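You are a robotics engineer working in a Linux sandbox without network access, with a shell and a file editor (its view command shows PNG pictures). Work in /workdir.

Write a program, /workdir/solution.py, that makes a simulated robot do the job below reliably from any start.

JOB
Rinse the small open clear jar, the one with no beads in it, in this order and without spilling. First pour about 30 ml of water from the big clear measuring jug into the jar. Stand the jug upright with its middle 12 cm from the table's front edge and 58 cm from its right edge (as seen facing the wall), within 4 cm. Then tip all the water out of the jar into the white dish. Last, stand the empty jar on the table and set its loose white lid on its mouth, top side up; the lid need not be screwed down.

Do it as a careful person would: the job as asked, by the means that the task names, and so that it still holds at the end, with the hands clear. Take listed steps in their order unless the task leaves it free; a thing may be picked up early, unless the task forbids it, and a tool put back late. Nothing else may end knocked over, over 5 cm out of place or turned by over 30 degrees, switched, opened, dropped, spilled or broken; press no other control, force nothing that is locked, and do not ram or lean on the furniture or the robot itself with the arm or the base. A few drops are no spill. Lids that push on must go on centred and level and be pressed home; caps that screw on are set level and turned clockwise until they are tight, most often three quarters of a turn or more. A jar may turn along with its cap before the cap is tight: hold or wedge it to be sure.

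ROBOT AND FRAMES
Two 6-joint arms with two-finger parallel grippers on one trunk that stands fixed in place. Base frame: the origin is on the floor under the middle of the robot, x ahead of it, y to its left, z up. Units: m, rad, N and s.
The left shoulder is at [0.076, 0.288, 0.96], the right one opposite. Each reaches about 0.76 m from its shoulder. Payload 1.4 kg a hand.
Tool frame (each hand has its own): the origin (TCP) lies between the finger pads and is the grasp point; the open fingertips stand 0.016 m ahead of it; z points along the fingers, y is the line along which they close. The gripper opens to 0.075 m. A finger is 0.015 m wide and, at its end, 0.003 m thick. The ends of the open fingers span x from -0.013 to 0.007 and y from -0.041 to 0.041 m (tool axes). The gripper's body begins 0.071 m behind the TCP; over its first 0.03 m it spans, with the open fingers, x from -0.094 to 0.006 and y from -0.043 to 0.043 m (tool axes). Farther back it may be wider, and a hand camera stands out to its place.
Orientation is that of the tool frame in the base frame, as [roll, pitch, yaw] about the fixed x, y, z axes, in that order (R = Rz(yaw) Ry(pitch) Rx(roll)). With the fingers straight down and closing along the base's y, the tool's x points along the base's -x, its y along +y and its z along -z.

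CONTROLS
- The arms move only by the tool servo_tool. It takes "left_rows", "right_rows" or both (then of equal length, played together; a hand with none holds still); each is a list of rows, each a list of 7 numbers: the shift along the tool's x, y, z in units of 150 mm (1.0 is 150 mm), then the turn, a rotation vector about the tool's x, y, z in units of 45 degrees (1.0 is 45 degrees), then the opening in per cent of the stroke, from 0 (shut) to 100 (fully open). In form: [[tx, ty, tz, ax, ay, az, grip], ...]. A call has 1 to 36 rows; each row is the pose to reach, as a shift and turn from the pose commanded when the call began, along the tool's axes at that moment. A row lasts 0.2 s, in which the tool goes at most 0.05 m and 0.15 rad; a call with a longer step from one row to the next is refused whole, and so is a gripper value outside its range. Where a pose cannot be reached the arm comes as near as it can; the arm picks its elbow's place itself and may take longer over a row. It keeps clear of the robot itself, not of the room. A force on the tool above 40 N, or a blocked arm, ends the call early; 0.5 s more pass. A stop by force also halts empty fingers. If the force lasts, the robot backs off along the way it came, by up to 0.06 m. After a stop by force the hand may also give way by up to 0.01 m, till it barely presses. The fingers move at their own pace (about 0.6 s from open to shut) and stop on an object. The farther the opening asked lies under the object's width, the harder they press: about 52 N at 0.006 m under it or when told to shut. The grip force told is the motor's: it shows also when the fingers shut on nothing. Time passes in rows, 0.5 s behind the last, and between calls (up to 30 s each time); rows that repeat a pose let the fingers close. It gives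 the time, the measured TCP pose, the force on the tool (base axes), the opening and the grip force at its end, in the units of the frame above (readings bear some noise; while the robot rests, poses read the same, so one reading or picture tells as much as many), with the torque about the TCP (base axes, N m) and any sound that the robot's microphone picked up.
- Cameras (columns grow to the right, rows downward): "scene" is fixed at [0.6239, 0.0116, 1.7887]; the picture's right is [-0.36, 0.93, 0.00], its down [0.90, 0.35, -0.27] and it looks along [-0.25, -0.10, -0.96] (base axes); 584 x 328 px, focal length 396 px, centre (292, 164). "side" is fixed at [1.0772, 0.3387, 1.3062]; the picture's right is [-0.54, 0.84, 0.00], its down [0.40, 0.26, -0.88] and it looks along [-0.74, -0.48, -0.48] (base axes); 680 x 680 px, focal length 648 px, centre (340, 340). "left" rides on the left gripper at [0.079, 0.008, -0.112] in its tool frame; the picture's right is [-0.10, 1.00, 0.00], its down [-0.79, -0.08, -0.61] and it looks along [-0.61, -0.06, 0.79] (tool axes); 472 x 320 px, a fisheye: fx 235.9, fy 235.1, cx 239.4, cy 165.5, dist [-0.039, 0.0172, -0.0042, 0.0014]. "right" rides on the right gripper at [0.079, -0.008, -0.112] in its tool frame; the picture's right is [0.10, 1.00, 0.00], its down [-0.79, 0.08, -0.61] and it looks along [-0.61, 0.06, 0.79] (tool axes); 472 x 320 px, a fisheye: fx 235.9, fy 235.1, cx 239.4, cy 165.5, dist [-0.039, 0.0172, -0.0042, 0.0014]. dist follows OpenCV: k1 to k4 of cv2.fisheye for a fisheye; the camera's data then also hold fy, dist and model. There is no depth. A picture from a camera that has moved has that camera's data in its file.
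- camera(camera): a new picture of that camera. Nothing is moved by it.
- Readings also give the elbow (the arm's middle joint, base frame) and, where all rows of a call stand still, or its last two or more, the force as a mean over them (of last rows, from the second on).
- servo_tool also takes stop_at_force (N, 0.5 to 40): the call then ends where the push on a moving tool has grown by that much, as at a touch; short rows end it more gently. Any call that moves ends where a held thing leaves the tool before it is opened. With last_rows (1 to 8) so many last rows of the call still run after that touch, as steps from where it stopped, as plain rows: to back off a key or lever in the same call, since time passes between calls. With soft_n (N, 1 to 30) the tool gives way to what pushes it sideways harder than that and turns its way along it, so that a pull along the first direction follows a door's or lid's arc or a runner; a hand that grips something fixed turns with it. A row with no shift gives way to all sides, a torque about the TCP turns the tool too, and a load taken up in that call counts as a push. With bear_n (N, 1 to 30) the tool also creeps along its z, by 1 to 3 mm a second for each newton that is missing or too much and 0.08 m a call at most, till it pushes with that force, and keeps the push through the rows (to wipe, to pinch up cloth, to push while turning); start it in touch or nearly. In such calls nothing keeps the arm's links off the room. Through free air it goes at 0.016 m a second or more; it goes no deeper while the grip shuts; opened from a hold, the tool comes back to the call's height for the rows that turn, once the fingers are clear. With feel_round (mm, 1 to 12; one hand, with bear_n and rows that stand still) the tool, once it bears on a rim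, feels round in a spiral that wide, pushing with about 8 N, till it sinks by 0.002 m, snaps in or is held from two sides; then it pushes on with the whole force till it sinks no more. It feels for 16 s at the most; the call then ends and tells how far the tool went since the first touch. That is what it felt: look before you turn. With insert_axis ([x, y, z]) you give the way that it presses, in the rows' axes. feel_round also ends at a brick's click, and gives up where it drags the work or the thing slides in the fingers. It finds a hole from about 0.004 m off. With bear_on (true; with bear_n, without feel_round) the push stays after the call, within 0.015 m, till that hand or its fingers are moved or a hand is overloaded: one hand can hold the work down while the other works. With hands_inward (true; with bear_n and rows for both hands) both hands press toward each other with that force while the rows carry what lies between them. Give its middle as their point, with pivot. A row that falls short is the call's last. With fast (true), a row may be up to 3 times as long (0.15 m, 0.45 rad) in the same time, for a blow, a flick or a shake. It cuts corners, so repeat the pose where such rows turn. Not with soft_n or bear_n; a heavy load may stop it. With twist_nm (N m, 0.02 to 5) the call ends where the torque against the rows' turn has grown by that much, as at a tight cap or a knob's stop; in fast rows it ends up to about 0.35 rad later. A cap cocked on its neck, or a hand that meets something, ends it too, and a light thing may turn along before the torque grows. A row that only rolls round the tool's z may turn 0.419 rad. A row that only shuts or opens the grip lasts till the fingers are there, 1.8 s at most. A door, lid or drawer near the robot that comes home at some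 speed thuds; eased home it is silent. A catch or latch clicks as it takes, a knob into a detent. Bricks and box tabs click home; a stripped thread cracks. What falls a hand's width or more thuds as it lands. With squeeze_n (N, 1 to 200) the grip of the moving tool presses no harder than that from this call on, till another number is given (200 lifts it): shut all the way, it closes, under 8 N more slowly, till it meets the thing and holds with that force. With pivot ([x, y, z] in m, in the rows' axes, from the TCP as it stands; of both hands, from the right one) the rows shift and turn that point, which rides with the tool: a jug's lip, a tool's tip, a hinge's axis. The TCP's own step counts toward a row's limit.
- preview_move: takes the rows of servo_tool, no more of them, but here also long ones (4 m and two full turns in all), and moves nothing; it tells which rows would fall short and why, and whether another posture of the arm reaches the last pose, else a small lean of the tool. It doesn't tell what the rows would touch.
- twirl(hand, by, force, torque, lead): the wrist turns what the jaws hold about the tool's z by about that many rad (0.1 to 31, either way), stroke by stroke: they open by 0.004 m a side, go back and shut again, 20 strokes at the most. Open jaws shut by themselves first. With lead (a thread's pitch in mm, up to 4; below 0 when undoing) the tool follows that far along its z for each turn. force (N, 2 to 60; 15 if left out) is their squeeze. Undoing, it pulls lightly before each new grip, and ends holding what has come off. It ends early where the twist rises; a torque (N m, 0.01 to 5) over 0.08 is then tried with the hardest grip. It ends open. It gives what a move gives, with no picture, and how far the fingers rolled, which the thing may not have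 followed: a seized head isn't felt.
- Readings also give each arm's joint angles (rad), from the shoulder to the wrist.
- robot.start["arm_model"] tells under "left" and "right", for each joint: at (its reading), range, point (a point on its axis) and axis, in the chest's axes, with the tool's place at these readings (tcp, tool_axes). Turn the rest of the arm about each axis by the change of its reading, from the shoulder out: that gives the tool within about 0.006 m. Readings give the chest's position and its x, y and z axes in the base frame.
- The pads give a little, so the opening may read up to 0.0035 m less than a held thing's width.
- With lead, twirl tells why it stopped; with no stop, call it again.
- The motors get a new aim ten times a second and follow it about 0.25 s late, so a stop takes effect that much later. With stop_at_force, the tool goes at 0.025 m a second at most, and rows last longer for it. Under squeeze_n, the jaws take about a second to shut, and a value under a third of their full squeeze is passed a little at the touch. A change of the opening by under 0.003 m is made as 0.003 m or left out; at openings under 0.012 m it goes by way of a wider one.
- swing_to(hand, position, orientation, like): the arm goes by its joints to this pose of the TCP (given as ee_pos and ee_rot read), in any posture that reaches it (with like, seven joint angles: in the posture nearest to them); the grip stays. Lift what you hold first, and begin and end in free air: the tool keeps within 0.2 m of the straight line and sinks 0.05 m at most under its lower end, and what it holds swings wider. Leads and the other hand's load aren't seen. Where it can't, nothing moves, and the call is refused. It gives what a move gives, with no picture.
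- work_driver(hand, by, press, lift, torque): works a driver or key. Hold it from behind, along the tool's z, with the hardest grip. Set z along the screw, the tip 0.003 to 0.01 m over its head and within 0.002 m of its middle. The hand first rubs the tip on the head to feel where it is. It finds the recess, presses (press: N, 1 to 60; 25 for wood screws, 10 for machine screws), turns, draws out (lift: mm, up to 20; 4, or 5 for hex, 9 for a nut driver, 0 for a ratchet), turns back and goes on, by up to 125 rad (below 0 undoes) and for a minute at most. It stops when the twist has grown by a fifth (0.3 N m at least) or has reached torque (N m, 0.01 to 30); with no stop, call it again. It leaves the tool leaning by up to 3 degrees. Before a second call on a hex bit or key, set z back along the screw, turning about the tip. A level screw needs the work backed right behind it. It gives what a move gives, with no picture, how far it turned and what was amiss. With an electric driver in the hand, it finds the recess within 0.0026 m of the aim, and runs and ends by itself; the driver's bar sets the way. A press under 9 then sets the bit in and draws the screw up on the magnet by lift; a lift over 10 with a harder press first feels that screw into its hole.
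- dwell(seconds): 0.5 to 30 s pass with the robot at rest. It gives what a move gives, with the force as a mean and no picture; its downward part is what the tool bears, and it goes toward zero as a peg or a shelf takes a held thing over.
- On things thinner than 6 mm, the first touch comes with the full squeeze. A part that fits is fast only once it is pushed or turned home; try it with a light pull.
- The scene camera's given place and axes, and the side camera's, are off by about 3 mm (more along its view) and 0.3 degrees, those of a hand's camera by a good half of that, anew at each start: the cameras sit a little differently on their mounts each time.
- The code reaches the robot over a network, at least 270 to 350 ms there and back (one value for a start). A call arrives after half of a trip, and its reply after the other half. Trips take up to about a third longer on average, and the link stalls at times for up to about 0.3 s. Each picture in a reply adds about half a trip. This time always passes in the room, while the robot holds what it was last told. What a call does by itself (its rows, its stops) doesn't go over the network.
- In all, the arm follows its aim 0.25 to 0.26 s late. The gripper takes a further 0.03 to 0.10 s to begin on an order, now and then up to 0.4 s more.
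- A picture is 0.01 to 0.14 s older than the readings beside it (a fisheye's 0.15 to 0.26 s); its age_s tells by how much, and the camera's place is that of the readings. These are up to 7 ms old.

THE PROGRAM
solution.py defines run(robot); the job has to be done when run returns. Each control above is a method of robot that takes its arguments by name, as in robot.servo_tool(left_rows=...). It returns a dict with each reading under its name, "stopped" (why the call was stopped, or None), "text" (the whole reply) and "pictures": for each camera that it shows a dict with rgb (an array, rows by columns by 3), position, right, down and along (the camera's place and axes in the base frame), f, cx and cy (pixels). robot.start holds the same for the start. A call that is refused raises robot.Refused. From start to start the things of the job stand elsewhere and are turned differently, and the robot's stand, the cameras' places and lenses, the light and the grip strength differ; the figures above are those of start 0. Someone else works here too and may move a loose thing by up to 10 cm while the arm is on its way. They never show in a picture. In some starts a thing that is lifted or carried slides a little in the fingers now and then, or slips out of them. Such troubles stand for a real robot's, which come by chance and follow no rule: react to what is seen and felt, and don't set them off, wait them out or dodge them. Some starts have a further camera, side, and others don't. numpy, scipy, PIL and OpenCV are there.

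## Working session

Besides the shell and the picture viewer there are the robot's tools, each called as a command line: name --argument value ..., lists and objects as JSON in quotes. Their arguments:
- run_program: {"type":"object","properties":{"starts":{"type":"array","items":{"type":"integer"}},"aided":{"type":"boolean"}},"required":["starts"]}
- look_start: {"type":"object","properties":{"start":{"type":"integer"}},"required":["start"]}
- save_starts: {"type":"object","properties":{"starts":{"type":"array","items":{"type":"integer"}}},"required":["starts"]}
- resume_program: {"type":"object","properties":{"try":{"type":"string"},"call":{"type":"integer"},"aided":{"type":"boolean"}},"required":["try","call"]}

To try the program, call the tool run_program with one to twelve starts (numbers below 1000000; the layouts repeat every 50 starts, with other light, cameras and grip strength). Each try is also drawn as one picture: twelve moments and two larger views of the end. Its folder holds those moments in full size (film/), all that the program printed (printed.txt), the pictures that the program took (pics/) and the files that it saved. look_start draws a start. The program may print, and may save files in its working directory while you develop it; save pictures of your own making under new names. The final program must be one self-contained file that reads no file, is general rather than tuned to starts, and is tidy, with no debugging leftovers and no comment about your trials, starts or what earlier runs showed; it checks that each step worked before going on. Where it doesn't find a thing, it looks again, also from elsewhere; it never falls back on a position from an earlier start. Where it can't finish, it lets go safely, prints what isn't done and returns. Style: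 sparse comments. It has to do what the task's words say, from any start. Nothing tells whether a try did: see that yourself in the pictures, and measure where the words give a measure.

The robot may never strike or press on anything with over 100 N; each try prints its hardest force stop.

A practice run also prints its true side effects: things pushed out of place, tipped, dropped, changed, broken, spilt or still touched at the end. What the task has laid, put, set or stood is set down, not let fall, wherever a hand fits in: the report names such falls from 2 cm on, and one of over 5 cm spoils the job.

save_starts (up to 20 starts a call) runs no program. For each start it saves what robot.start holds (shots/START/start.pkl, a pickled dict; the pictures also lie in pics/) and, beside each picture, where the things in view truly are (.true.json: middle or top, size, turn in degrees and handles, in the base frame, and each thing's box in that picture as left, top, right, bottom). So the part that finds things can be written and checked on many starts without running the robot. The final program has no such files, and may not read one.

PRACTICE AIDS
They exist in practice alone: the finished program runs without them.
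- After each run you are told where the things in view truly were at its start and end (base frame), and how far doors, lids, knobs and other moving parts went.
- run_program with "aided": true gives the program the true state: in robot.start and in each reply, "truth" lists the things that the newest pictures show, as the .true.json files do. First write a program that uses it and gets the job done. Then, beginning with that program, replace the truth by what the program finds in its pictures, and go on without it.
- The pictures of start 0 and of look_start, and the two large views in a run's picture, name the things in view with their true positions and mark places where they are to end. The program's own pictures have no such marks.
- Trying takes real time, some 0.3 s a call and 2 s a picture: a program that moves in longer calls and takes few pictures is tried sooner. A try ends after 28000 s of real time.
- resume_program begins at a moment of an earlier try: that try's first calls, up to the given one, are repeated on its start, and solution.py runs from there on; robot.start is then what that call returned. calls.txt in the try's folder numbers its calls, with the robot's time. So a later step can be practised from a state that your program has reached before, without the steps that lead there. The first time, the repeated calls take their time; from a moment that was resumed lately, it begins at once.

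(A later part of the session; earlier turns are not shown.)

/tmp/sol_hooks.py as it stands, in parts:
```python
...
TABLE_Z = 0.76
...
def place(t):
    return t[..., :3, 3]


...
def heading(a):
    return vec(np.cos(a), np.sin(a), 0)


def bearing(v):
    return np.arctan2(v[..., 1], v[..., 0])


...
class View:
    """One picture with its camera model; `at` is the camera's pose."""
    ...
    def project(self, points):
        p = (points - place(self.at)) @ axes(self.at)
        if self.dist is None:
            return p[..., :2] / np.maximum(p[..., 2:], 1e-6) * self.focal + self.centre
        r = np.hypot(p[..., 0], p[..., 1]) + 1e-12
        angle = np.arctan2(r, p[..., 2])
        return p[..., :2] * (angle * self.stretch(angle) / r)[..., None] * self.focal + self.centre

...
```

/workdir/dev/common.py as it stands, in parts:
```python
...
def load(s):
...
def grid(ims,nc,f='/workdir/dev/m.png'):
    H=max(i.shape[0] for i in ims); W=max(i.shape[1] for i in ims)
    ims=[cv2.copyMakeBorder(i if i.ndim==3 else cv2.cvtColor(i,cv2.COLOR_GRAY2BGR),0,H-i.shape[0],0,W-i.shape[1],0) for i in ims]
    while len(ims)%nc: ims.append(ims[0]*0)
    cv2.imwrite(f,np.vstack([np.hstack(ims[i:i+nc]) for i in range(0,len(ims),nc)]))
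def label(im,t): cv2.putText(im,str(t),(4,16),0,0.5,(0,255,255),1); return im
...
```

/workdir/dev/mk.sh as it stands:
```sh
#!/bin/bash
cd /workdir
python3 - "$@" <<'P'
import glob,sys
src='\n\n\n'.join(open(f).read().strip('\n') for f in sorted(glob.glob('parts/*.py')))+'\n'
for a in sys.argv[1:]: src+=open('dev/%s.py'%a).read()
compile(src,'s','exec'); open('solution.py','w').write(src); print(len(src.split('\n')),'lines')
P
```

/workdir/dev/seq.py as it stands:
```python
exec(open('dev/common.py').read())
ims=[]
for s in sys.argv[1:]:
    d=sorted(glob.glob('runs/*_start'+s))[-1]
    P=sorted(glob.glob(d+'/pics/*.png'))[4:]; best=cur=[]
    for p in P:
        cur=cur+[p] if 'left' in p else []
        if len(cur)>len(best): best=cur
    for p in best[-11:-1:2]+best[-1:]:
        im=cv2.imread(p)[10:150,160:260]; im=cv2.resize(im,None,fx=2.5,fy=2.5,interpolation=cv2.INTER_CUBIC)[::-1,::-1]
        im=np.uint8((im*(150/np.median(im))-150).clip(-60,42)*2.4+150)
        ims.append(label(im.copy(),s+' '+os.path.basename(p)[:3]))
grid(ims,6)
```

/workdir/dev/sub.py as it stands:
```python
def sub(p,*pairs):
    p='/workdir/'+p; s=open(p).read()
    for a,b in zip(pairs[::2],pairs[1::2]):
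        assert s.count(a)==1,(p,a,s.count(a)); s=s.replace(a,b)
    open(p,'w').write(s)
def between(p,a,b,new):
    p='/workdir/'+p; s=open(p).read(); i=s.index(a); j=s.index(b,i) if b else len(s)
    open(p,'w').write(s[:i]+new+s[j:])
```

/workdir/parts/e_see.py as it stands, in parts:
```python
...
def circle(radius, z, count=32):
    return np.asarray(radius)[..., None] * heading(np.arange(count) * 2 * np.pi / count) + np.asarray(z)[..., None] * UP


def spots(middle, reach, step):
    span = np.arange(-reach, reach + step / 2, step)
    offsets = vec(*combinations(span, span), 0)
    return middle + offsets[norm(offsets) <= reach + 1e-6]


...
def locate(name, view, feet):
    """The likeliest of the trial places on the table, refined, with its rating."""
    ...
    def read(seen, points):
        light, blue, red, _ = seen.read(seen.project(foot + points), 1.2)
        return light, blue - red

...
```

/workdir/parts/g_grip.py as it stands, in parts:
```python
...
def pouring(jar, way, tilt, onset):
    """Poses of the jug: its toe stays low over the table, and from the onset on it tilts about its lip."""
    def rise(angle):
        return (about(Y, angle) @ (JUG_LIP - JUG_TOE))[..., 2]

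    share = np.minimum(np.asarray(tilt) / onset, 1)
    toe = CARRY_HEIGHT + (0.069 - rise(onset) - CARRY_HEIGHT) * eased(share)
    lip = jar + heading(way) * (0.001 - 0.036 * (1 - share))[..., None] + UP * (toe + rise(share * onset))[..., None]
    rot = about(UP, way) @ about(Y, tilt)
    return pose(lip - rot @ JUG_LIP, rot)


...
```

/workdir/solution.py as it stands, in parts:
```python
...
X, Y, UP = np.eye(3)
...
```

View /workdir/dev/m.png

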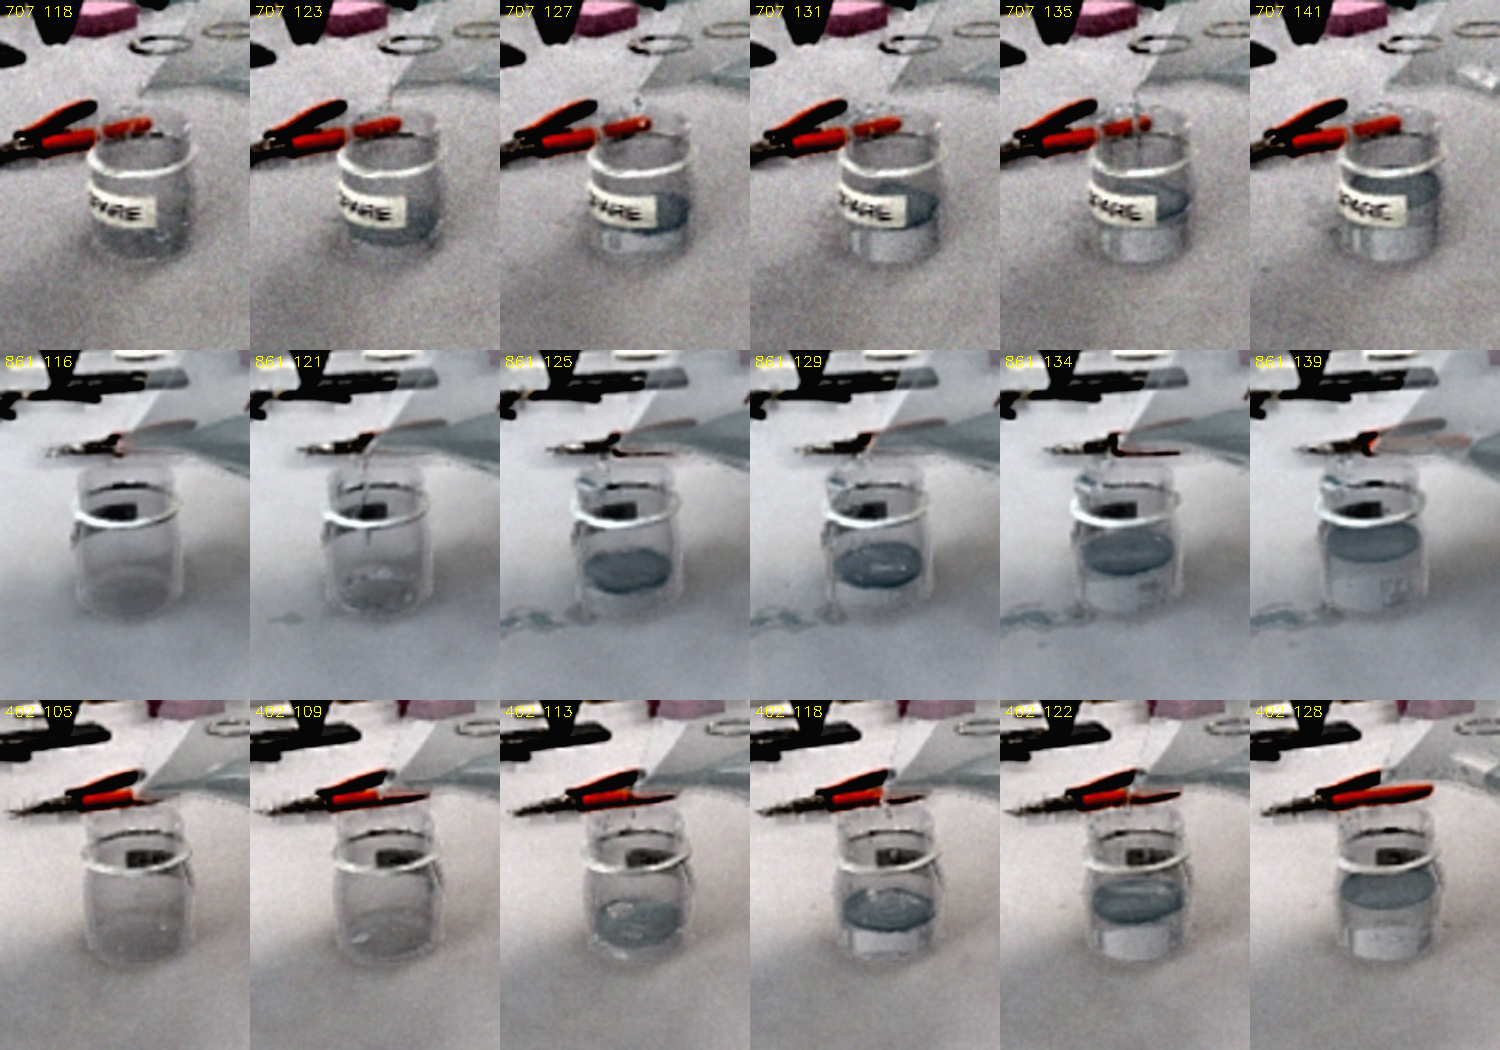

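```bash
cd /workdir && cat dev/files.py; sed -n '/^class View/,/def mask_balls/p' parts/d_cam.py | head -80; cat runs/061_start707/pics/156_scene.json
```

```text
exec(open('/workdir/dev/common.py').read())
_L=runlog(52,308); MOUNT={s:inv(tool_of(_L[0][2],s))@View(_L[0][2]['pictures'][s]).at for s in('left','right')}
def pic(f):
    p=json.load(open(f[:-4]+'.json')); p['rgb']=cv2.imread(f)[:,:,::-1].copy(); return p
def fview(f,skew=None,width=0.0):
    side='left' if 'left' in os.path.basename(f) else 'right'; p=pic(f)
    A=arm_of(_L[0][2],side,skew); A.reading=View(p).at@inv(MOUNT[side]); A.q=joints(side,A.reading); A.width=width
    return View(p,A),A
def fskew(d,side): return wrist_skew([fview(f)[0] for f in sorted(glob.glob(d+f'/pics/*_{side}.png'))[1:4]])
class View:
    """One picture with its camera model; `at` is the camera's pose."""

    def __init__(self, picture, arm=None, dish_used=False):
        self.rgb, self.dish_used = picture["rgb"], dish_used
        rot = np.array([picture["right"], picture["down"], picture["along"]], float).T
        self.at = pose(picture["position"], Rotation.from_matrix(rot).as_matrix())
        self.focal = np.array([picture["f"], picture.get("fy", picture["f"])])
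        self.centre = np.array([picture["cx"], picture["cy"]])
        self.dist = picture.get("dist")
        red, green, blue = np.moveaxis(np.log(self.rgb.astype(np.float32) + 12), -1, 0)
        self.light, self.blue, self.red = (red + green + blue) / 3, blue - red, red - (green + blue) / 2
        self.clear = np.pad(np.ones(np.array(red.shape) - 6, np.float32), 3)
        self.blurred = {}
        if arm:
            self.q, self.mount = arm.q, inv(arm.reading) @ self.at
            self.mask_hand(arm.reading, arm.width)
            self.at = arm.tool @ self.mount

    def mask_hand(self, tool, width):
        corners = ((0.008, 0.018, 0.005), (-0.012, 0.018, 0.005), (0.008, -0.03, 0.014),
                   (0.008, -0.072, 0.028), (-0.09, -0.072, 0.028))
        finger = np.array([[x, width / 2 + y, z] for x, z, thick in corners for y in (-0.002, thick)])
        body = vec(*combinations((0.01, -0.094), (-0.055, 0.055), (-0.066, -0.15)))
        for part in (finger, finger * [1, -1, 1], body):
            hull = cv2.convexHull(np.round(self.project(apply(tool, part))).astype(np.int32))
            cv2.fillConvexPoly(self.clear, hull, 0)
        rows, columns = np.indices(self.clear.shape)
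        self.clear[norm(vec(columns, rows) - self.centre) > 1.06 * self.focal[0]] = 0

    def mask_balls(self, centres, radii):
{"position": [0.4907, -0.1318, 1.7656], "right": [0.8548, 0.519, 0.0], "down": [0.5137, -0.8462, -0.1418], "along": [-0.0736, 0.1212, -0.9899], "f": 310.3, "cx": 292.0, "cy": 164.0, "age_s": 0.03}
```

```bash
cd /workdir && cat > dev/wet.py <<'E'
# top-down map of what changed on the table round the pouring place; the spout points up the page
exec(open('dev/common.py').read())
def pic(f):
    p=json.load(open(f[:-4]+'.json')); p['rgb']=cv2.imread(f)[:,:,::-1].copy(); return p
ims=[]
for d in sorted(sum((glob.glob('runs/%03d_*'%int(a)) for a in sys.argv[1:]),[])):
    P=sorted(glob.glob(d+'/pics/*.png'))[4:]; best=cur=[]
    for p in P:
        cur=cur+[p] if 'left' in p else []
        if len(cur)>len(best): best=cur
    sc=[p for p in P if 'scene' in p]
    lv=View(pic(best[-1])); after=[p for p in sc if p>best[-1]][0]
    a=View(pic(after)); guess=place(lv.at)+lv.at[:3,2]*0.24; guess[2]=TABLE_Z
    foot,s=locate('jar',a,spots(guess,0.09,0.003))
    way=bearing(foot-place(lv.at))+np.pi/2
    g=np.linspace(0.09,-0.09,240)
    pts=foot+g[:,None,None]*heading(way)+g[None,:,None]*heading(way+np.pi/2)
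    def rect(v):
        uv=v.project(pts).astype(np.float32)
        return cv2.remap(v.rgb,uv[...,0],uv[...,1],cv2.INTER_CUBIC).astype(np.float32)
    e=rect(View(pic(sc[-1]))); e=e/np.median(e,(0,1))
    im=np.uint8((128+(e-1)*600).clip(0,255))[:,:,::-1].copy()
    cv2.circle(im,(120,120),int(0.022/0.18*240),(0,0,255),1)
    ims.append(label(im,d.split('start')[1]))
grid(ims,6)
E
python3 dev/wet.py 60 61
```

```text
(no output)
```

View /workdir/dev/m.png

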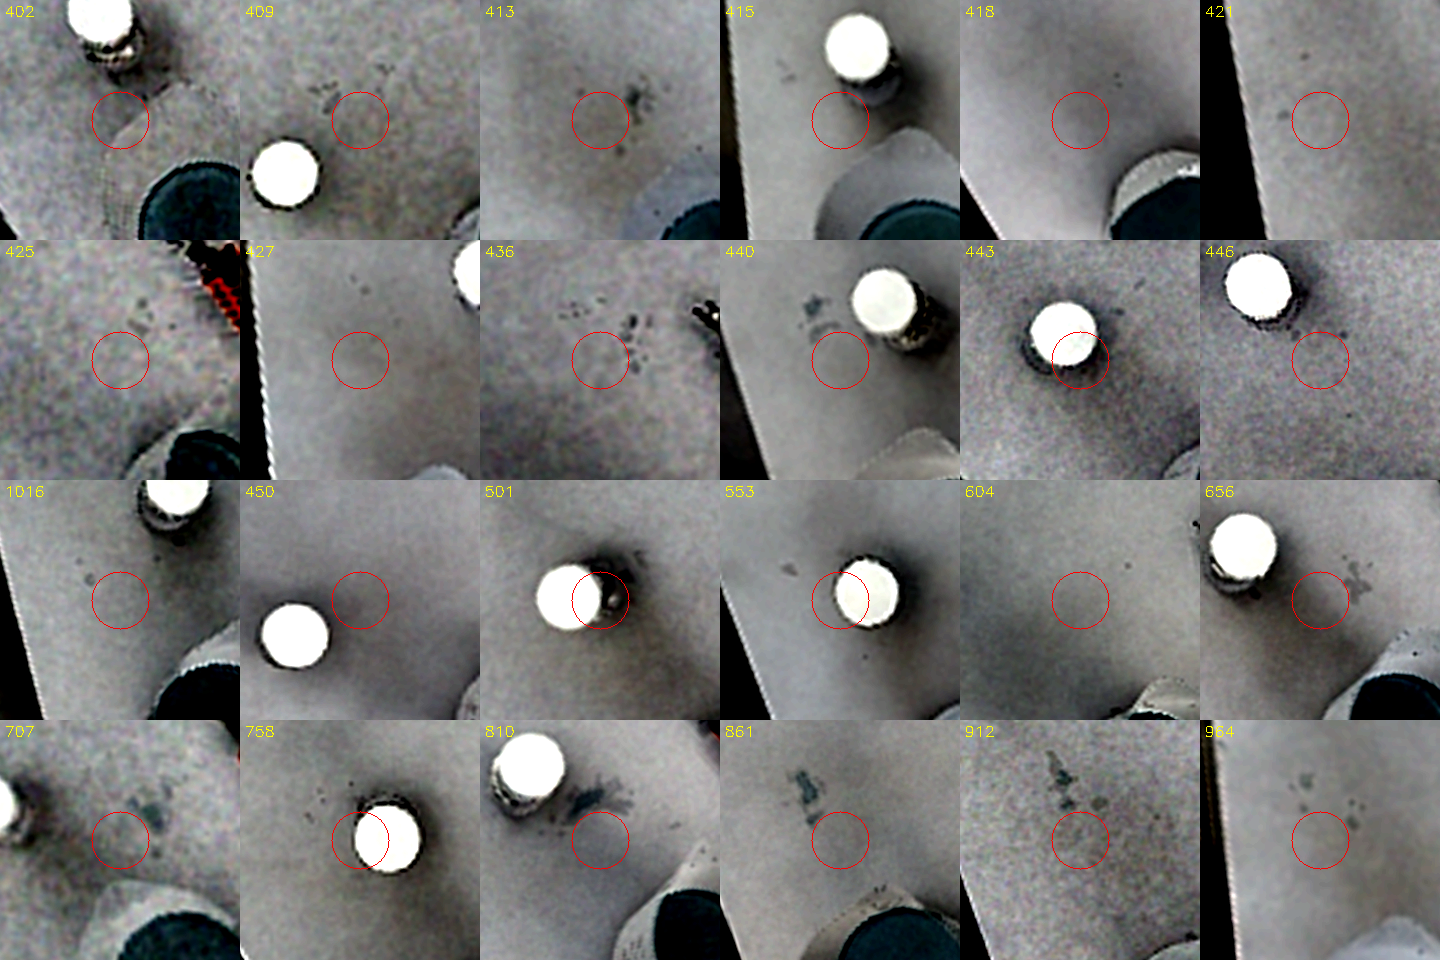

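```bash
cd /workdir && grep -n "JAR_\w* *=\|JAR_\w*, " parts/e_see.py | head; python3 - <<'E'
exec(open('dev/sub.py').read())
sub('parts/g_grip.py','lip = jar + heading(way) * (0.001 - 0.036 * (1 - share))[..., None] + UP','lip = jar - heading(way) * (0.004 + 0.031 * (1 - share))[..., None] + UP')
E
bash dev/mk.sh; diff solution.py old/clean_v5.py
```

```text
5:JAR_RADIUS, JAR_HEIGHT, JAR_RING, JAR_RING_Z = 0.0216, 0.058, 0.0212, 0.046
6:JAR_BORE, JAR_FLOOR, LABEL_Z, JAR_ML_PER_M = 0.0205, 0.0025, 0.0285, 1220.0
7:JAR_LIP = np.array([0.0195, 0.0, JAR_HEIGHT])
1624 lines
956c956
<     lip = jar - heading(way) * (0.004 + 0.031 * (1 - share))[..., None] + UP * (toe + rise(share * onset))[..., None]
---
>     lip = jar + heading(way) * (0.001 - 0.036 * (1 - share))[..., None] + UP * (toe + rise(share * onset))[..., None]
```

run_program --starts '[707,810,861,912,413,440,436,656]'

```text
start 707: the program ran to its end; ended at 512 s after 210 calls; force stops 0; side effects: none; picture: runs/062_start707/film.png
truly, at the start (base frame, m): water jug middle [0.533, -0.205, 0.832], turned -48.0 degrees; spare bead jar middle [0.548, 0.087, 0.789], turned -175.0 degrees; work table top [0.7, 0.1, 0.76], turned -90.0 degrees; sorting dish middle [0.532, 0.225, 0.772], turned -100.0 degrees; jar lid middle [0.4, 0.2, 0.766], turned -90.0 degrees; sponge middle [0.63, -0.43, 0.776]; brass bangle middle [0.67, -0.32, 0.762], turned -90.0 degrees; steel bangle middle [0.7, -0.235, 0.762], turned -90.0 degrees; round-nose pliers handle middle [0.582, -0.005, 0.766], turned to -0.0 degrees (shut 0.0, open 15.0); round-nose pliers middle [0.607, -0.001, 0.766], turned -90.0 degrees; gift box lid middle [0.82, -0.26, 0.781], turned -90.0 degrees
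truly, at the end (base frame, m): water jug middle [0.417, -0.077, 0.832], turned -120.0 degrees; spare bead jar middle [0.436, 0.124, 0.789], turned -176.0 degrees; work table top [0.7, 0.1, 0.76], turned -90.0 degrees; sorting dish middle [0.532, 0.225, 0.772], turned -100.0 degrees; jar lid middle [0.436, 0.124, 0.818], turned -90.0 degrees
truly, parts that move: round-nose pliers handle turns from 0 (shut) to 15 (open) degrees: -0 at the start, -0 to -0 on the way, -0 at the end; cleaner lid turns from 0 (shut) to 100 (open) degrees: -0 at the start, -0 to -0 on the way, -0 at the end; bead drop turns from -125 (shut) to 125 (open) degrees: -101.1 at the start, -101.1 to -101.1 on the way, -101.1 at the end; cleaner start key slides from 0 (shut) to 2 (open) mm: -0 at the start, -0 to -0 on the way, -0 at the end
While pouring 30 ml into the jar: the jug has slid too far in the fingers.
About 31 ml are in the jar.
Done.

start 810: the program ran to its end; ended at 376 s after 156 calls; force stops 0; side effects: none; picture: runs/062_start810/film.png
truly, at the start (base frame, m): water jug middle [0.547, -0.223, 0.832], turned -49.0 degrees; spare bead jar middle [0.591, 0.091, 0.789], turned -119.0 degrees; work table top [0.75, 0.1, 0.76], turned -90.0 degrees; sorting dish middle [0.503, 0.348, 0.772], turned 33.0 degrees; jar lid middle [0.45, 0.2, 0.766], turned -90.0 degrees; sponge middle [0.68, -0.43, 0.776]; brass bangle middle [0.72, -0.32, 0.762], turned -90.0 degrees; steel bangle middle [0.75, -0.235, 0.762], turned -90.0 degrees; round-nose pliers handle middle [0.632, -0.005, 0.766], turned to -0.0 degrees (shut 0.0, open 15.0); round-nose pliers middle [0.657, -0.001, 0.766], turned -90.0 degrees
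truly, at the end (base frame, m): water jug middle [0.467, -0.077, 0.832], turned -131.0 degrees; spare bead jar middle [0.526, 0.137, 0.789], turned -140.0 degrees; work table top [0.75, 0.1, 0.76], turned -90.0 degrees; sorting dish middle [0.503, 0.348, 0.772], turned 33.0 degrees; jar lid middle [0.526, 0.137, 0.818], turned -90.0 degrees
truly, parts that move: round-nose pliers handle turns from 0 (shut) to 15 (open) degrees: -0 at the start, -0 to -0 on the way, -0 at the end; flat-nose pliers handle turns from 0 (shut) to 24 (open) degrees: -0 at the start, -0 to -0 on the way, -0 at the end; cleaner lid turns from 0 (shut) to 100 (open) degrees: -0 at the start, -0 to -0 on the way, -0 at the end; bead drop turns from -125 (shut) to 125 (open) degrees: -101.1 at the start, -101.1 to -101.1 on the way, -101.1 at the end
About 29 ml are in the jar.
Done.

start 861: the program ran to its end; ended at 411 s after 178 calls; force stops 0; side effects: none; picture: runs/062_start861/film.png
truly, at the start (base frame, m): water jug middle [0.473, -0.204, 0.832], turned -157.0 degrees; spare bead jar middle [0.608, 0.119, 0.789], turned 113.0 degrees; work table top [0.8, 0.1, 0.76], turned -90.0 degrees; sorting dish middle [0.623, 0.212, 0.772], turned -71.0 degrees; jar lid middle [0.5, 0.2, 0.766], turned -90.0 degrees; sponge middle [0.73, -0.43, 0.776]; brass bangle middle [0.77, -0.32, 0.762], turned -90.0 degrees; steel bangle middle [0.8, -0.235, 0.762], turned -90.0 degrees; round-nose pliers handle middle [0.682, -0.005, 0.766], turned to -0.0 degrees (shut 0.0, open 15.0); round-nose pliers middle [0.707, -0.001, 0.766], turned -90.0 degrees
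truly, at the end (base frame, m): water jug middle [0.512, -0.072, 0.832], turned -112.0 degrees; spare bead jar middle [0.536, 0.279, 0.789], turned 89.0 degrees; work table top [0.8, 0.1, 0.76], turned -90.0 degrees; sorting dish middle [0.623, 0.212, 0.772], turned -71.0 degrees; jar lid middle [0.536, 0.279, 0.818], turned -90.0 degrees
truly, parts that move: round-nose pliers handle turns from 0 (shut) to 15 (open) degrees: -0 at the start, -0 to -0 on the way, -0 at the end; bead drop turns from -125 (shut) to 125 (open) degrees: -101.1 at the start, -101.1 to -101.1 on the way, -101.1 at the end; cleaner time key slides from 0 (shut) to 2 (open) mm: -0 at the start, -0 to -0 on the way, -0 at the end; cleaner start key slides from 0 (shut) to 2 (open) mm: -0 at the start, -0 to -0 on the way, -0 at the end
About 33 ml are in the jar.
Done.

start 912: the program ran to its end; ended at 368 s after 166 calls; force stops 0; side effects: none; picture: runs/062_start912/film.png
truly, at the start (base frame, m): water jug middle [0.49, -0.288, 0.832], turned 82.0 degrees; spare bead jar middle [0.445, -0.008, 0.789], turned 129.0 degrees; work table top [0.75, 0.0, 0.76], turned -90.0 degrees; sorting dish middle [0.547, 0.191, 0.772], turned -22.0 degrees; jar lid middle [0.45, 0.1, 0.766], turned -90.0 degrees
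truly, at the end (base frame, m): water jug middle [0.478, -0.173, 0.832], turned -110.0 degrees; spare bead jar middle [0.43, 0.175, 0.789], turned -131.0 degrees; work table top [0.75, 0.0, 0.76], turned -90.0 degrees; sorting dish middle [0.547, 0.191, 0.772], turned -22.0 degrees; jar lid middle [0.43, 0.175, 0.818], turned -89.0 degrees
truly, parts that move: kitchen scale tare button slides from 0 (shut) to 2 (open) mm: -0 at the start, -0 to -0 on the way, -0 at the end; round-nose pliers handle turns from 0 (shut) to 15 (open) degrees: -0 at the start, -0 to -0 on the way, -0 at the end; flat-nose pliers handle turns from 0 (shut) to 24 (open) degrees: -0 at the start, -0 to -0 on the way, -0 at the end; bead drop turns from -125 (shut) to 125 (open) degrees: -101.1 at the start, -101.1 to -101.1 on the way, -101.1 at the end
About 31 ml are in the jar.
Done.

start 413: the program ran to its end; ended at 351 s after 151 calls; force stops 0; side effects: none; picture: runs/062_start413/film.png
truly, at the start (base frame, m): water jug middle [0.539, -0.261, 0.832], turned 84.0 degrees; spare bead jar middle [0.491, 0.048, 0.789], turned 28.0 degrees; work table top [0.75, 0.05, 0.76], turned -90.0 degrees; sorting dish middle [0.587, 0.179, 0.772], turned -2.0 degrees; jar lid middle [0.45, 0.15, 0.766], turned -90.0 degrees
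truly, at the end (base frame, m): water jug middle [0.464, -0.111, 0.832], turned -131.0 degrees; spare bead jar middle [0.49, 0.221, 0.789], turned -32.0 degrees; work table top [0.75, 0.05, 0.76], turned -90.0 degrees; sorting dish middle [0.587, 0.179, 0.772], turned -2.0 degrees; jar lid middle [0.49, 0.221, 0.818], turned -90.0 degrees
truly, parts that move: kitchen scale tare button slides from 0 (shut) to 2 (open) mm: -0 at the start, -0 to -0 on the way, -0 at the end; round-nose pliers handle turns from 0 (shut) to 15 (open) degrees: -0 at the start, -0 to -0 on the way, -0 at the end; flat-nose pliers handle turns from 0 (shut) to 24 (open) degrees: -0 at the start, -0 to -0 on the way, -0 at the end; top drawer unit drawer slides from 0 (shut) to 455 (open) mm: 0 at the start, 0 to 0 on the way, 0 at the end
About 30 ml are in the jar.
Done.

start 440: the program ran to its end; ended at 297 s after 139 calls; force stops 0; side effects: none; picture: runs/062_start440/film.png
truly, at the start (base frame, m): water jug middle [0.584, -0.182, 0.832], turned 169.0 degrees; spare bead jar middle [0.429, 0.115, 0.789], turned 95.0 degrees; work table top [0.75, 0.1, 0.76], turned -90.0 degrees; sorting dish middle [0.581, 0.274, 0.772], turned -137.0 degrees; jar lid middle [0.45, 0.2, 0.766], turned -90.0 degrees; sponge middle [0.68, -0.43, 0.776]; brass bangle middle [0.72, -0.32, 0.762], turned -90.0 degrees; steel bangle middle [0.75, -0.235, 0.762], turned -90.0 degrees; round-nose pliers handle middle [0.632, -0.005, 0.766], turned to -0.0 degrees (shut 0.0, open 15.0); round-nose pliers middle [0.657, -0.001, 0.766], turned -90.0 degrees
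truly, at the end (base frame, m): water jug middle [0.471, -0.069, 0.832], turned -100.0 degrees; spare bead jar middle [0.488, 0.127, 0.789], turned 45.0 degrees; work table top [0.75, 0.1, 0.76], turned -90.0 degrees; sorting dish middle [0.581, 0.274, 0.772], turned -137.0 degrees; jar lid middle [0.488, 0.127, 0.818], turned -91.0 degrees
truly, parts that move: round-nose pliers handle turns from 0 (shut) to 15 (open) degrees: -0 at the start, -0 to -0 on the way, -0 at the end; cleaner lid turns from 0 (shut) to 100 (open) degrees: -0 at the start, -0 to -0 on the way, -0 at the end; cleaner start key slides from 0 (shut) to 2 (open) mm: -0 at the start, -0 to -0 on the way, -0 at the end; flat-nose pliers handle turns from 0 (shut) to 24 (open) degrees: -0 at the start, -0 to -0 on the way, -0 at the end; kitchen scale tare button slides from 0 (shut) to 2 (open) mm: -0 at the start, -0 to -0 on the way, -0 at the end
About 29 ml are in the jar.
Done.

start 436: the program ran to its end; ended at 311 s after 144 calls; force stops 0; side effects: none; picture: runs/062_start436/film.png
truly, at the start (base frame, m): water jug middle [0.546, -0.255, 0.832], turned -170.0 degrees; spare bead jar middle [0.52, 0.043, 0.789], turned 114.0 degrees; work table top [0.7, 0.05, 0.76], turned -90.0 degrees; sorting dish middle [0.504, 0.343, 0.772], turned -132.0 degrees; jar lid middle [0.4, 0.15, 0.766], turned -90.0 degrees; brass bangle middle [0.67, -0.37, 0.762], turned -90.0 degrees; sponge middle [0.63, -0.48, 0.776]; steel bangle middle [0.7, -0.285, 0.762], turned -90.0 degrees; round-nose pliers handle middle [0.582, -0.055, 0.766], turned to -0.0 degrees (shut 0.0, open 15.0); round-nose pliers middle [0.607, -0.051, 0.766], turned -90.0 degrees; gift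 box lid middle [0.82, -0.31, 0.781], turned -90.0 degrees; gift box middle [0.82, -0.31, 0.773], turned -90.0 degrees
truly, at the end (base frame, m): water jug middle [0.417, -0.113, 0.832], turned -122.0 degrees; spare bead jar middle [0.399, 0.238, 0.789], turned 64.0 degrees; work table top [0.7, 0.05, 0.76], turned -90.0 degrees; sorting dish middle [0.504, 0.343, 0.772], turned -132.0 degrees; jar lid middle [0.399, 0.238, 0.818], turned -90.0 degrees
truly, parts that move: round-nose pliers handle turns from 0 (shut) to 15 (open) degrees: -0 at the start, -0 to -0 on the way, -0 at the end; cleaner lid turns from 0 (shut) to 100 (open) degrees: -0 at the start, -0 to -0 on the way, -0 at the end; cleaner start key slides from 0 (shut) to 2 (open) mm: -0 at the start, -0 to -0 on the way, -0 at the end; bead drop turns from -125 (shut) to 125 (open) degrees: -101.1 at the start, -101.1 to -101.1 on the way, -101.1 at the end; bead drop turns from -125 (shut) to 125 (open) degrees: -101.1 at the start, -101.1 to -101.1 on the way, -101.1 at the end; bead drop turns from -125 (shut) to 125 (open) degrees: -67.2 at the start, -67.2 to -67.2 on the way, -67.2 at the end; bead drop turns from -125 (shut) to 125 (open) degrees: 101 at the start, 101 to 101 on the way, 101 at the end; kitchen scale tare button slides from 0 (shut) to 2 (open) mm: -0 at the start, -0 to -0 on the way, -0 at the end
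About 32 ml are in the jar.
Done.

start 656: the program ran to its end; ended at 471 s after 193 calls; force stops 0; side effects: none; picture: runs/062_start656/film.png
truly, at the start (base frame, m): water jug middle [0.549, -0.159, 0.832], turned -83.0 degrees; spare bead jar middle [0.523, 0.066, 0.789], turned 48.0 degrees; work table top [0.75, 0.1, 0.76], turned -90.0 degrees; sorting dish middle [0.539, 0.314, 0.772], turned 61.0 degrees; jar lid middle [0.45, 0.2, 0.766], turned -90.0 degrees; sponge middle [0.68, -0.43, 0.776]; brass bangle middle [0.72, -0.32, 0.762], turned -90.0 degrees; steel bangle middle [0.75, -0.235, 0.762], turned -90.0 degrees; round-nose pliers handle middle [0.632, -0.005, 0.766], turned to -0.0 degrees (shut 0.0, open 15.0); round-nose pliers middle [0.657, -0.001, 0.766], turned -90.0 degrees
truly, at the end (base frame, m): water jug middle [0.469, -0.069, 0.832], turned -121.0 degrees; spare bead jar middle [0.511, 0.128, 0.789], turned 28.0 degrees; work table top [0.75, 0.1, 0.76], turned -90.0 degrees; sorting dish middle [0.539, 0.314, 0.772], turned 61.0 degrees; jar lid middle [0.511, 0.128, 0.818], turned -91.0 degrees
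truly, parts that move: round-nose pliers handle turns from 0 (shut) to 15 (open) degrees: -0 at the start, -0 to -0 on the way, -0 at the end; cleaner time key slides from 0 (shut) to 2 (open) mm: -0 at the start, -0 to -0 on the way, -0 at the end; cleaner start key slides from 0 (shut) to 2 (open) mm: -0 at the start, -0 to -0 on the way, -0 at the end; bead drop turns from -125 (shut) to 125 (open) degrees: -101.1 at the start, -101.1 to -101.1 on the way, -101.1 at the end; bead drop turns from -125 (shut) to 125 (open) degrees: -67.2 at the start, -67.2 to -67.2 on the way, -67.2 at the end; bead drop turns from -125 (shut) to 125 (open) degrees: 101 at the start, 101 to 101 on the way, 101 at the end; bead drop turns from -125 (shut) to 125 (open) degrees: -24.5 at the start, -24.5 to -24.5 on the way, -24.5 at the end; bead drop turns from -125 (shut) to 125 (open) degrees: -101.1 at the start, -101.1 to -101.1 on the way, -101.1 at the end
While pouring 30 ml into the jar: the right arm stopped: stopped in row 5 (right hand): the arm was blocked; the commanded pose is now the measured one.
About 30 ml are in the jar.
Done.
```

```bash
cd /workdir && python3 dev/wet.py 62 && cp dev/m.png dev/m2.png && python3 dev/seq.py 707 861 656 810; grep -n "" runs/062_start656/calls.txt | sed -n 60,125p | cut -c1-170
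```

```text
60:60 177.4 s servo_tool
61:61 179.7 s servo_tool
62:62 181.8 s servo_tool
63:63 184.2 s servo_tool
64:64 185.4 s servo_tool
65:65 186.8 s servo_tool
66:66 188.1 s servo_tool
67:67 190.4 s servo_tool
68:68 197.5 s servo_tool
69:69 197.9 s camera
70:70 204.3 s servo_tool
71:71 204.7 s camera
72:72 208.6 s servo_tool
73:73 209.0 s camera
74:74 216.4 s servo_tool
75:75 216.8 s camera
76:76 223.8 s servo_tool
77:77 224.1 s camera
78:78 228.5 s servo_tool
79:79 229.0 s camera
80:80 236.6 s servo_tool
81:81 237.1 s camera
82:82 239.9 s servo_tool
83:83 241.4 s servo_tool
84:84 243.9 s servo_tool
85:85 245.8 s servo_tool
86:86 250.0 s servo_tool
87:87 251.2 s servo_tool
88:88 251.6 s camera
89:89 252.7 s camera
90:90 257.1 s servo_tool
91:91 257.5 s camera
92:92 258.6 s camera
93:93 262.5 s servo_tool
94:94 262.9 s camera
95:95 263.9 s camera
96:96 266.3 s servo_tool
97:97 266.7 s camera
98:98 267.8 s camera
99:99 269.1 s servo_tool
100:100 269.4 s camera
101:101 270.7 s servo_tool
102:102 271.1 s camera
103:103 272.4 s servo_tool
104:104 272.9 s camera
105:105 274.2 s servo_tool
106:106 274.6 s camera
107:107 276.0 s servo_tool
108:108 276.4 s camera
109:109 277.7 s servo_tool
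110:110 278.1 s camera
111:111 279.4 s servo_tool
112:112 279.8 s camera
113:113 281.0 s servo_tool
114:114 281.4 s camera
115:115 282.7 s servo_tool
116:116 283.2 s camera
117:117 284.5 s servo_tool
118:118 284.9 s camera
119:119 286.3 s servo_tool
120:120 286.7 s camera
121:121 288.0 s servo_tool
122:122 288.5 s camera
123:123 289.8 s servo_tool
124:124 290.2 s camera
125:125 291.7 s servo_tool
```

View /workdir/dev/m2.png

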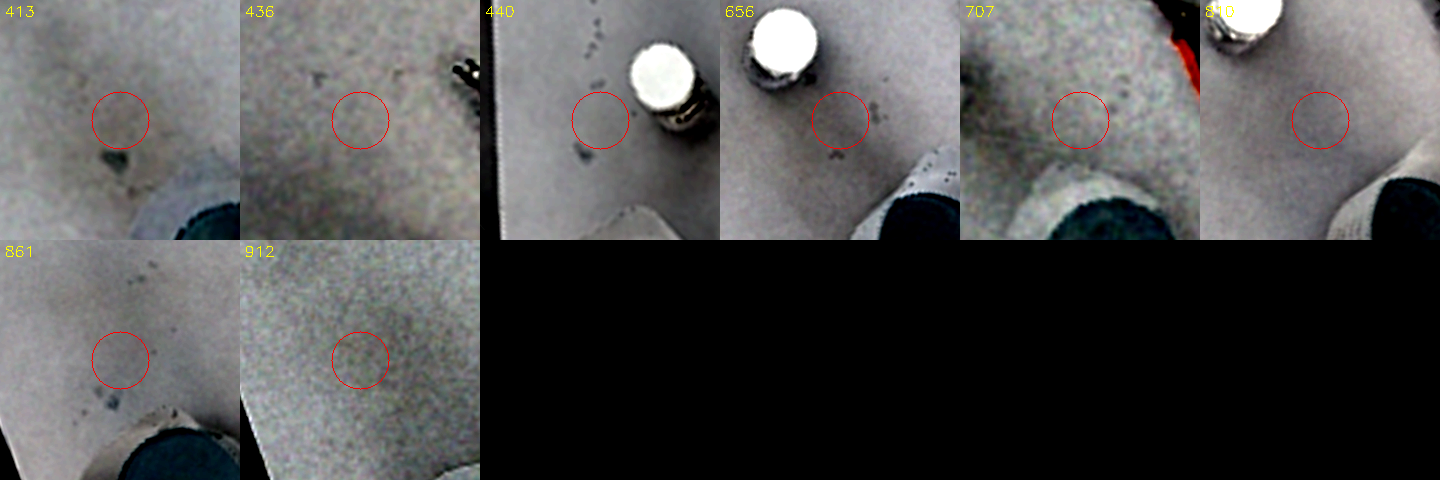

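View /workdir/runs/062_start656/film.png

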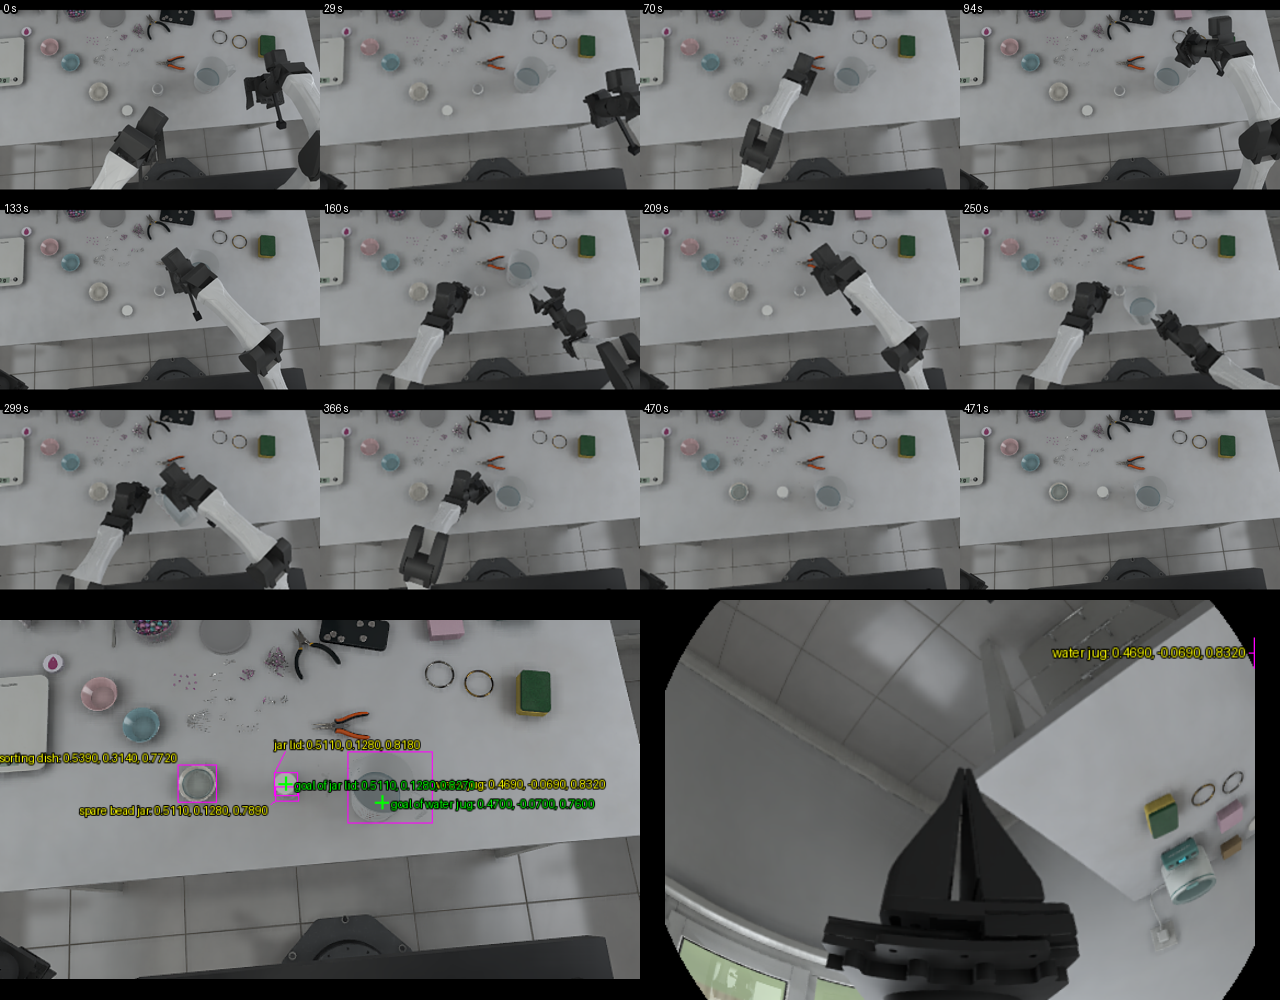

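```bash
cd /workdir && sed -n 45,70p runs/062_start656/calls.txt; ls runs/062_start656/pics | grep png | tr '\n' ' '; ls runs/062_start656/film; cat parts/c_arm.py | sed -n 25,160p
```

```text
45 132.7 s camera
46 133.4 s camera
47 140.8 s servo_tool
48 141.2 s camera
49 147.9 s servo_tool
50 148.4 s camera
51 152.0 s servo_tool
52 152.5 s camera
53 160.1 s servo_tool
54 160.5 s camera
55 163.3 s servo_tool
56 164.8 s servo_tool
57 167.3 s servo_tool
58 170.0 s servo_tool
59 171.2 s swing_to
60 177.4 s servo_tool
61 179.7 s servo_tool
62 181.8 s servo_tool
63 184.2 s servo_tool
64 185.4 s servo_tool
65 186.8 s servo_tool
66 188.1 s servo_tool
67 190.4 s servo_tool
68 197.5 s servo_tool
69 197.9 s camera
70 204.3 s servo_tool
000_left.png 000_right.png 000_scene.png 000_side.png 002_left.png 005_left.png 008_left.png 012_right.png 015_right.png 018_right.png 019_scene.png 022_right.png 024_right.png 029_left.png 043_scene.png 059_right.png 062_right.png 063_scene.png 066_scene.png 068_left.png 071_left.png 074_scene.png 092_scene.png 094_right.png 097_right.png 099_scene.png 101_left.png 104_left.png 106_scene.png 114_left.png 115_scene.png 117_left.png 118_scene.png 120_left.png 121_scene.png 123_left.png 124_scene.png 126_left.png 128_left.png 130_left.png 132_left.png 134_left.png 136_left.png 138_left.png 140_left.png 143_left.png 145_left.png 147_left.png 149_left.png 151_left.png 153_left.png 155_left.png 157_left.png 159_left.png 162_left.png 164_left.png 166_left.png 169_left.png 183_scene.png 185_left.png 187_left.png 189_left.png 195_scene.png 205_left.png 207_left.png 210_left.png 214_left.png 225_left.png 228_scene.png 00_0s.png
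01_29s.png
02_70s.png
03_94s.png
04_133s.png
05_160s.png
06_209s.png
07_250s.png
08_299s.png
09_366s.png
10_470s.png
11_471s.png

class Arm:
    """Follows joint paths, leading the command by the joints' sag and friction."""

    def __init__(self, robot, side):
        self.robot, self.side = robot, side
        self.calibrate(np.zeros(6))
        self.q = None
        self.take(robot.start)
        self.command, self.goal = self.q.copy(), self.q.copy()
        self.bias, self.drag = np.zeros(6), np.zeros(6)
        self.opening = self.width
        self.holds, self.held, self.held_width, self.weight = None, np.eye(4), 0.0, 0.0

    def take(self, reply):
        rot = Rotation.from_euler("xyz", reply[self.side + "_ee_rot"]).as_matrix()
        self.reading = pose(reply[self.side + "_ee_pos"], rot)
        q = joints(self.side, self.reading)
        self.q = q if self.q is None else np.clip(self.q, q - PLAY, q + PLAY)
        self.width = reply[self.side + "_gripper_width"]

    def calibrate(self, skew):
        """The wrist joints are skewed against their readings; the TCP reads true for a hand that points down."""
        down = joints(self.side, pose(BASES[self.side] + 0.3 * X, DOWN))
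        self.skew, self.offset = skew, place(chain(self.side, down)[0]) - place(chain(self.side, down + skew)[0])

    def pose_at(self, q):
        return shifted(chain(self.side, q + self.skew)[0], self.offset)

    def solve(self, tool):
        return joints(self.side, shifted(tool, -self.offset)) - self.skew

    @property
    def tool(self):
        return self.pose_at(self.q)

    @property
    def target(self):
        return self.pose_at(self.goal)

    @property
    def load(self):
        return load_balls(self.holds, self.held)

    def balls(self, q, opening=None, load=None):
        half = (self.width if opening is None else opening) / 2
        finger = FINGER_BALLS + [0, half, 0, 0]
        own = np.concatenate([finger, finger * [1, -1, 1, 1], HAND_BALLS, self.load if load is None else load])
        _, points, pins = chain(self.side, q)
        elbow, pitch, wrist = (points[..., joint, :] for joint in (2, 3, 4))
        links = [wrist + 0.062 * pins[..., 4, :]] + [pitch + share * (elbow - pitch) for share in np.linspace(0, 1, 5)]
        centres = np.concatenate([apply(self.pose_at(q), own[:, :3]), np.stack(links, -2)], -2)
        return centres, np.r_[own[:, 3], [0.04] * len(links)]

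    def sag(self, q):
        tool, points, pins = chain(self.side, q)
        torque = np.cross(apply(tool @ self.held, 0.045 * UP)[..., None, :] - points, UP)
        return (torque * pins).sum(-1) / STIFFNESS

    def send(self, commands, **options):
        steps = inv(chain(self.side, self.command)[0]) @ chain(self.side, np.array(commands))[0]
        grip = np.full((len(steps), 1), min(100.0, 100 * self.opening / STROKE))
        rows = np.hstack([place(steps) / 0.15, turn_of(axes(steps)) / (np.pi / 4), grip])
        reply = self.robot.servo_tool(**{self.side + "_rows": rows.tolist()}, **options)
        self.take(reply)
        self.command = commands[-1]
        fault = reply["stopped"] or ("out of reach" if "out of reach" in reply["text"] else None)
        if self.holds and (self.width < 0.6 * self.held_width or "left the tool" in (fault or "")):
            fault, self.holds, self.weight = "it lost the " + self.holds, None, 0.0
        if fault:
            self.start_over(list(reply[self.side + "_joint angles"]))
            raise Trouble("the %s arm stopped: %s" % (self.side, fault))

    def start_over(self, angles):
        """A stop leaves the commanded pose unknown, so it is given anew as an absolute one."""
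        self.goal, self.bias = self.q.copy(), np.zeros(6)
        self.command = np.clip(self.q + self.weight * self.sag(self.q), LOW + 0.004, HIGH - 0.004)
        tool = chain(self.side, self.command)[0]
        position, orientation = place(tool).tolist(), Rotation.from_matrix(axes(tool)).as_euler("xyz").tolist()
        try:
            self.take(self.robot.swing_to(hand=self.side, position=position, orientation=orientation, like=angles))
        except self.robot.Refused:
            self.command = self.goal

    def follow(self, path, weights=None, learn=0.3, **options):
        weights = np.full(len(path), self.weight) if weights is None else weights
        previous, commands = self.goal, []
        for q, weight in zip(path, weights):
            moving = np.abs(q - previous) > 0.04 * RAD
            self.drag = np.where(moving, np.sign(q - previous), self.drag)
            previous = np.where(moving, q, previous)
            lead = weight * self.sag(q) + self.bias + self.drag * (FRICTION + PLAY)
            commands.append(np.clip(q + lead, LOW + 0.004, HIGH - 0.004))
        self.goal, self.weight = path[-1], weights[-1]
        self.send(commands, **options)
        self.bias = self.bias + learn * np.clip(self.goal - self.q, -2 * RAD, 2 * RAD)

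    def run(self, path, speed, **options):
        """Goes along a joint path from the present goal, easing in and out."""
        path = resampled(np.concatenate([[self.goal], path]), np.arange(len(path) + 1), np.linspace(0, len(path), 300))
        tools = self.pose_at(path)
        turns = norm(turn_of(axes(inv(tools[:-1]) @ tools[1:])))
        way = np.r_[0, np.cumsum(np.maximum(norm(np.diff(place(tools), axis=0)), 0.36 * turns) + 1e-7)]
        rows = int(1.5 * way[-1] / (0.2 * speed)) + 2
        calls = -(-rows // 36)
        t = np.linspace(0, 1, -(-rows // calls) + 1)[1:]
        for call in range(calls):
            at = (call + t * t * (3 - 2 * t)) / calls * way[-1]
            self.follow(resampled(path, way, at), **options)

    def line(self, start, end, pivot=(0, 0, 0)):
        return self.solve(between(start, end, np.linspace(0, 1, 16), pivot))

    def move(self, tool, speed=0.08, pivot=(0, 0, 0), **options):
        self.run(self.line(self.target, tool, pivot), speed, **options)

    def rise(self, height, speed=0.08, **options):
        self.move(shifted(self.target, UP * height), speed, **options)

    def bear(self, weight):
        """Takes a weight over from the table, or hands it back."""
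        self.follow([self.goal] * 8, np.linspace(self.weight, weight, 9)[1:], learn=0)

    def weigh(self):
        sag = self.sag(self.q)
        self.weight += float(np.clip(sag @ (self.goal - self.q) / (sag @ sag), -2, 2))

    def grip(self, opening, **options):
        self.opening = opening
        self.send([self.command], **options)
```

```bash
cd /workdir && python3 - <<'E'
exec(open('dev/sub.py').read())
sub('parts/g_grip.py','lip = jar - heading(way) * (0.004 + 0.031 * (1 - share))[..., None] + UP','lip = jar - heading(way) * (0.035 - 0.0335 * share)[..., None] + UP')
E
bash dev/mk.sh; diff solution.py old/clean_v5.py; cp solution.py old/clean_v6.py
```

```text
1624 lines
956c956
<     lip = jar - heading(way) * (0.035 - 0.0335 * share)[..., None] + UP * (toe + rise(share * onset))[..., None]
---
>     lip = jar + heading(way) * (0.001 - 0.036 * (1 - share))[..., None] + UP * (toe + rise(share * onset))[..., None]
```

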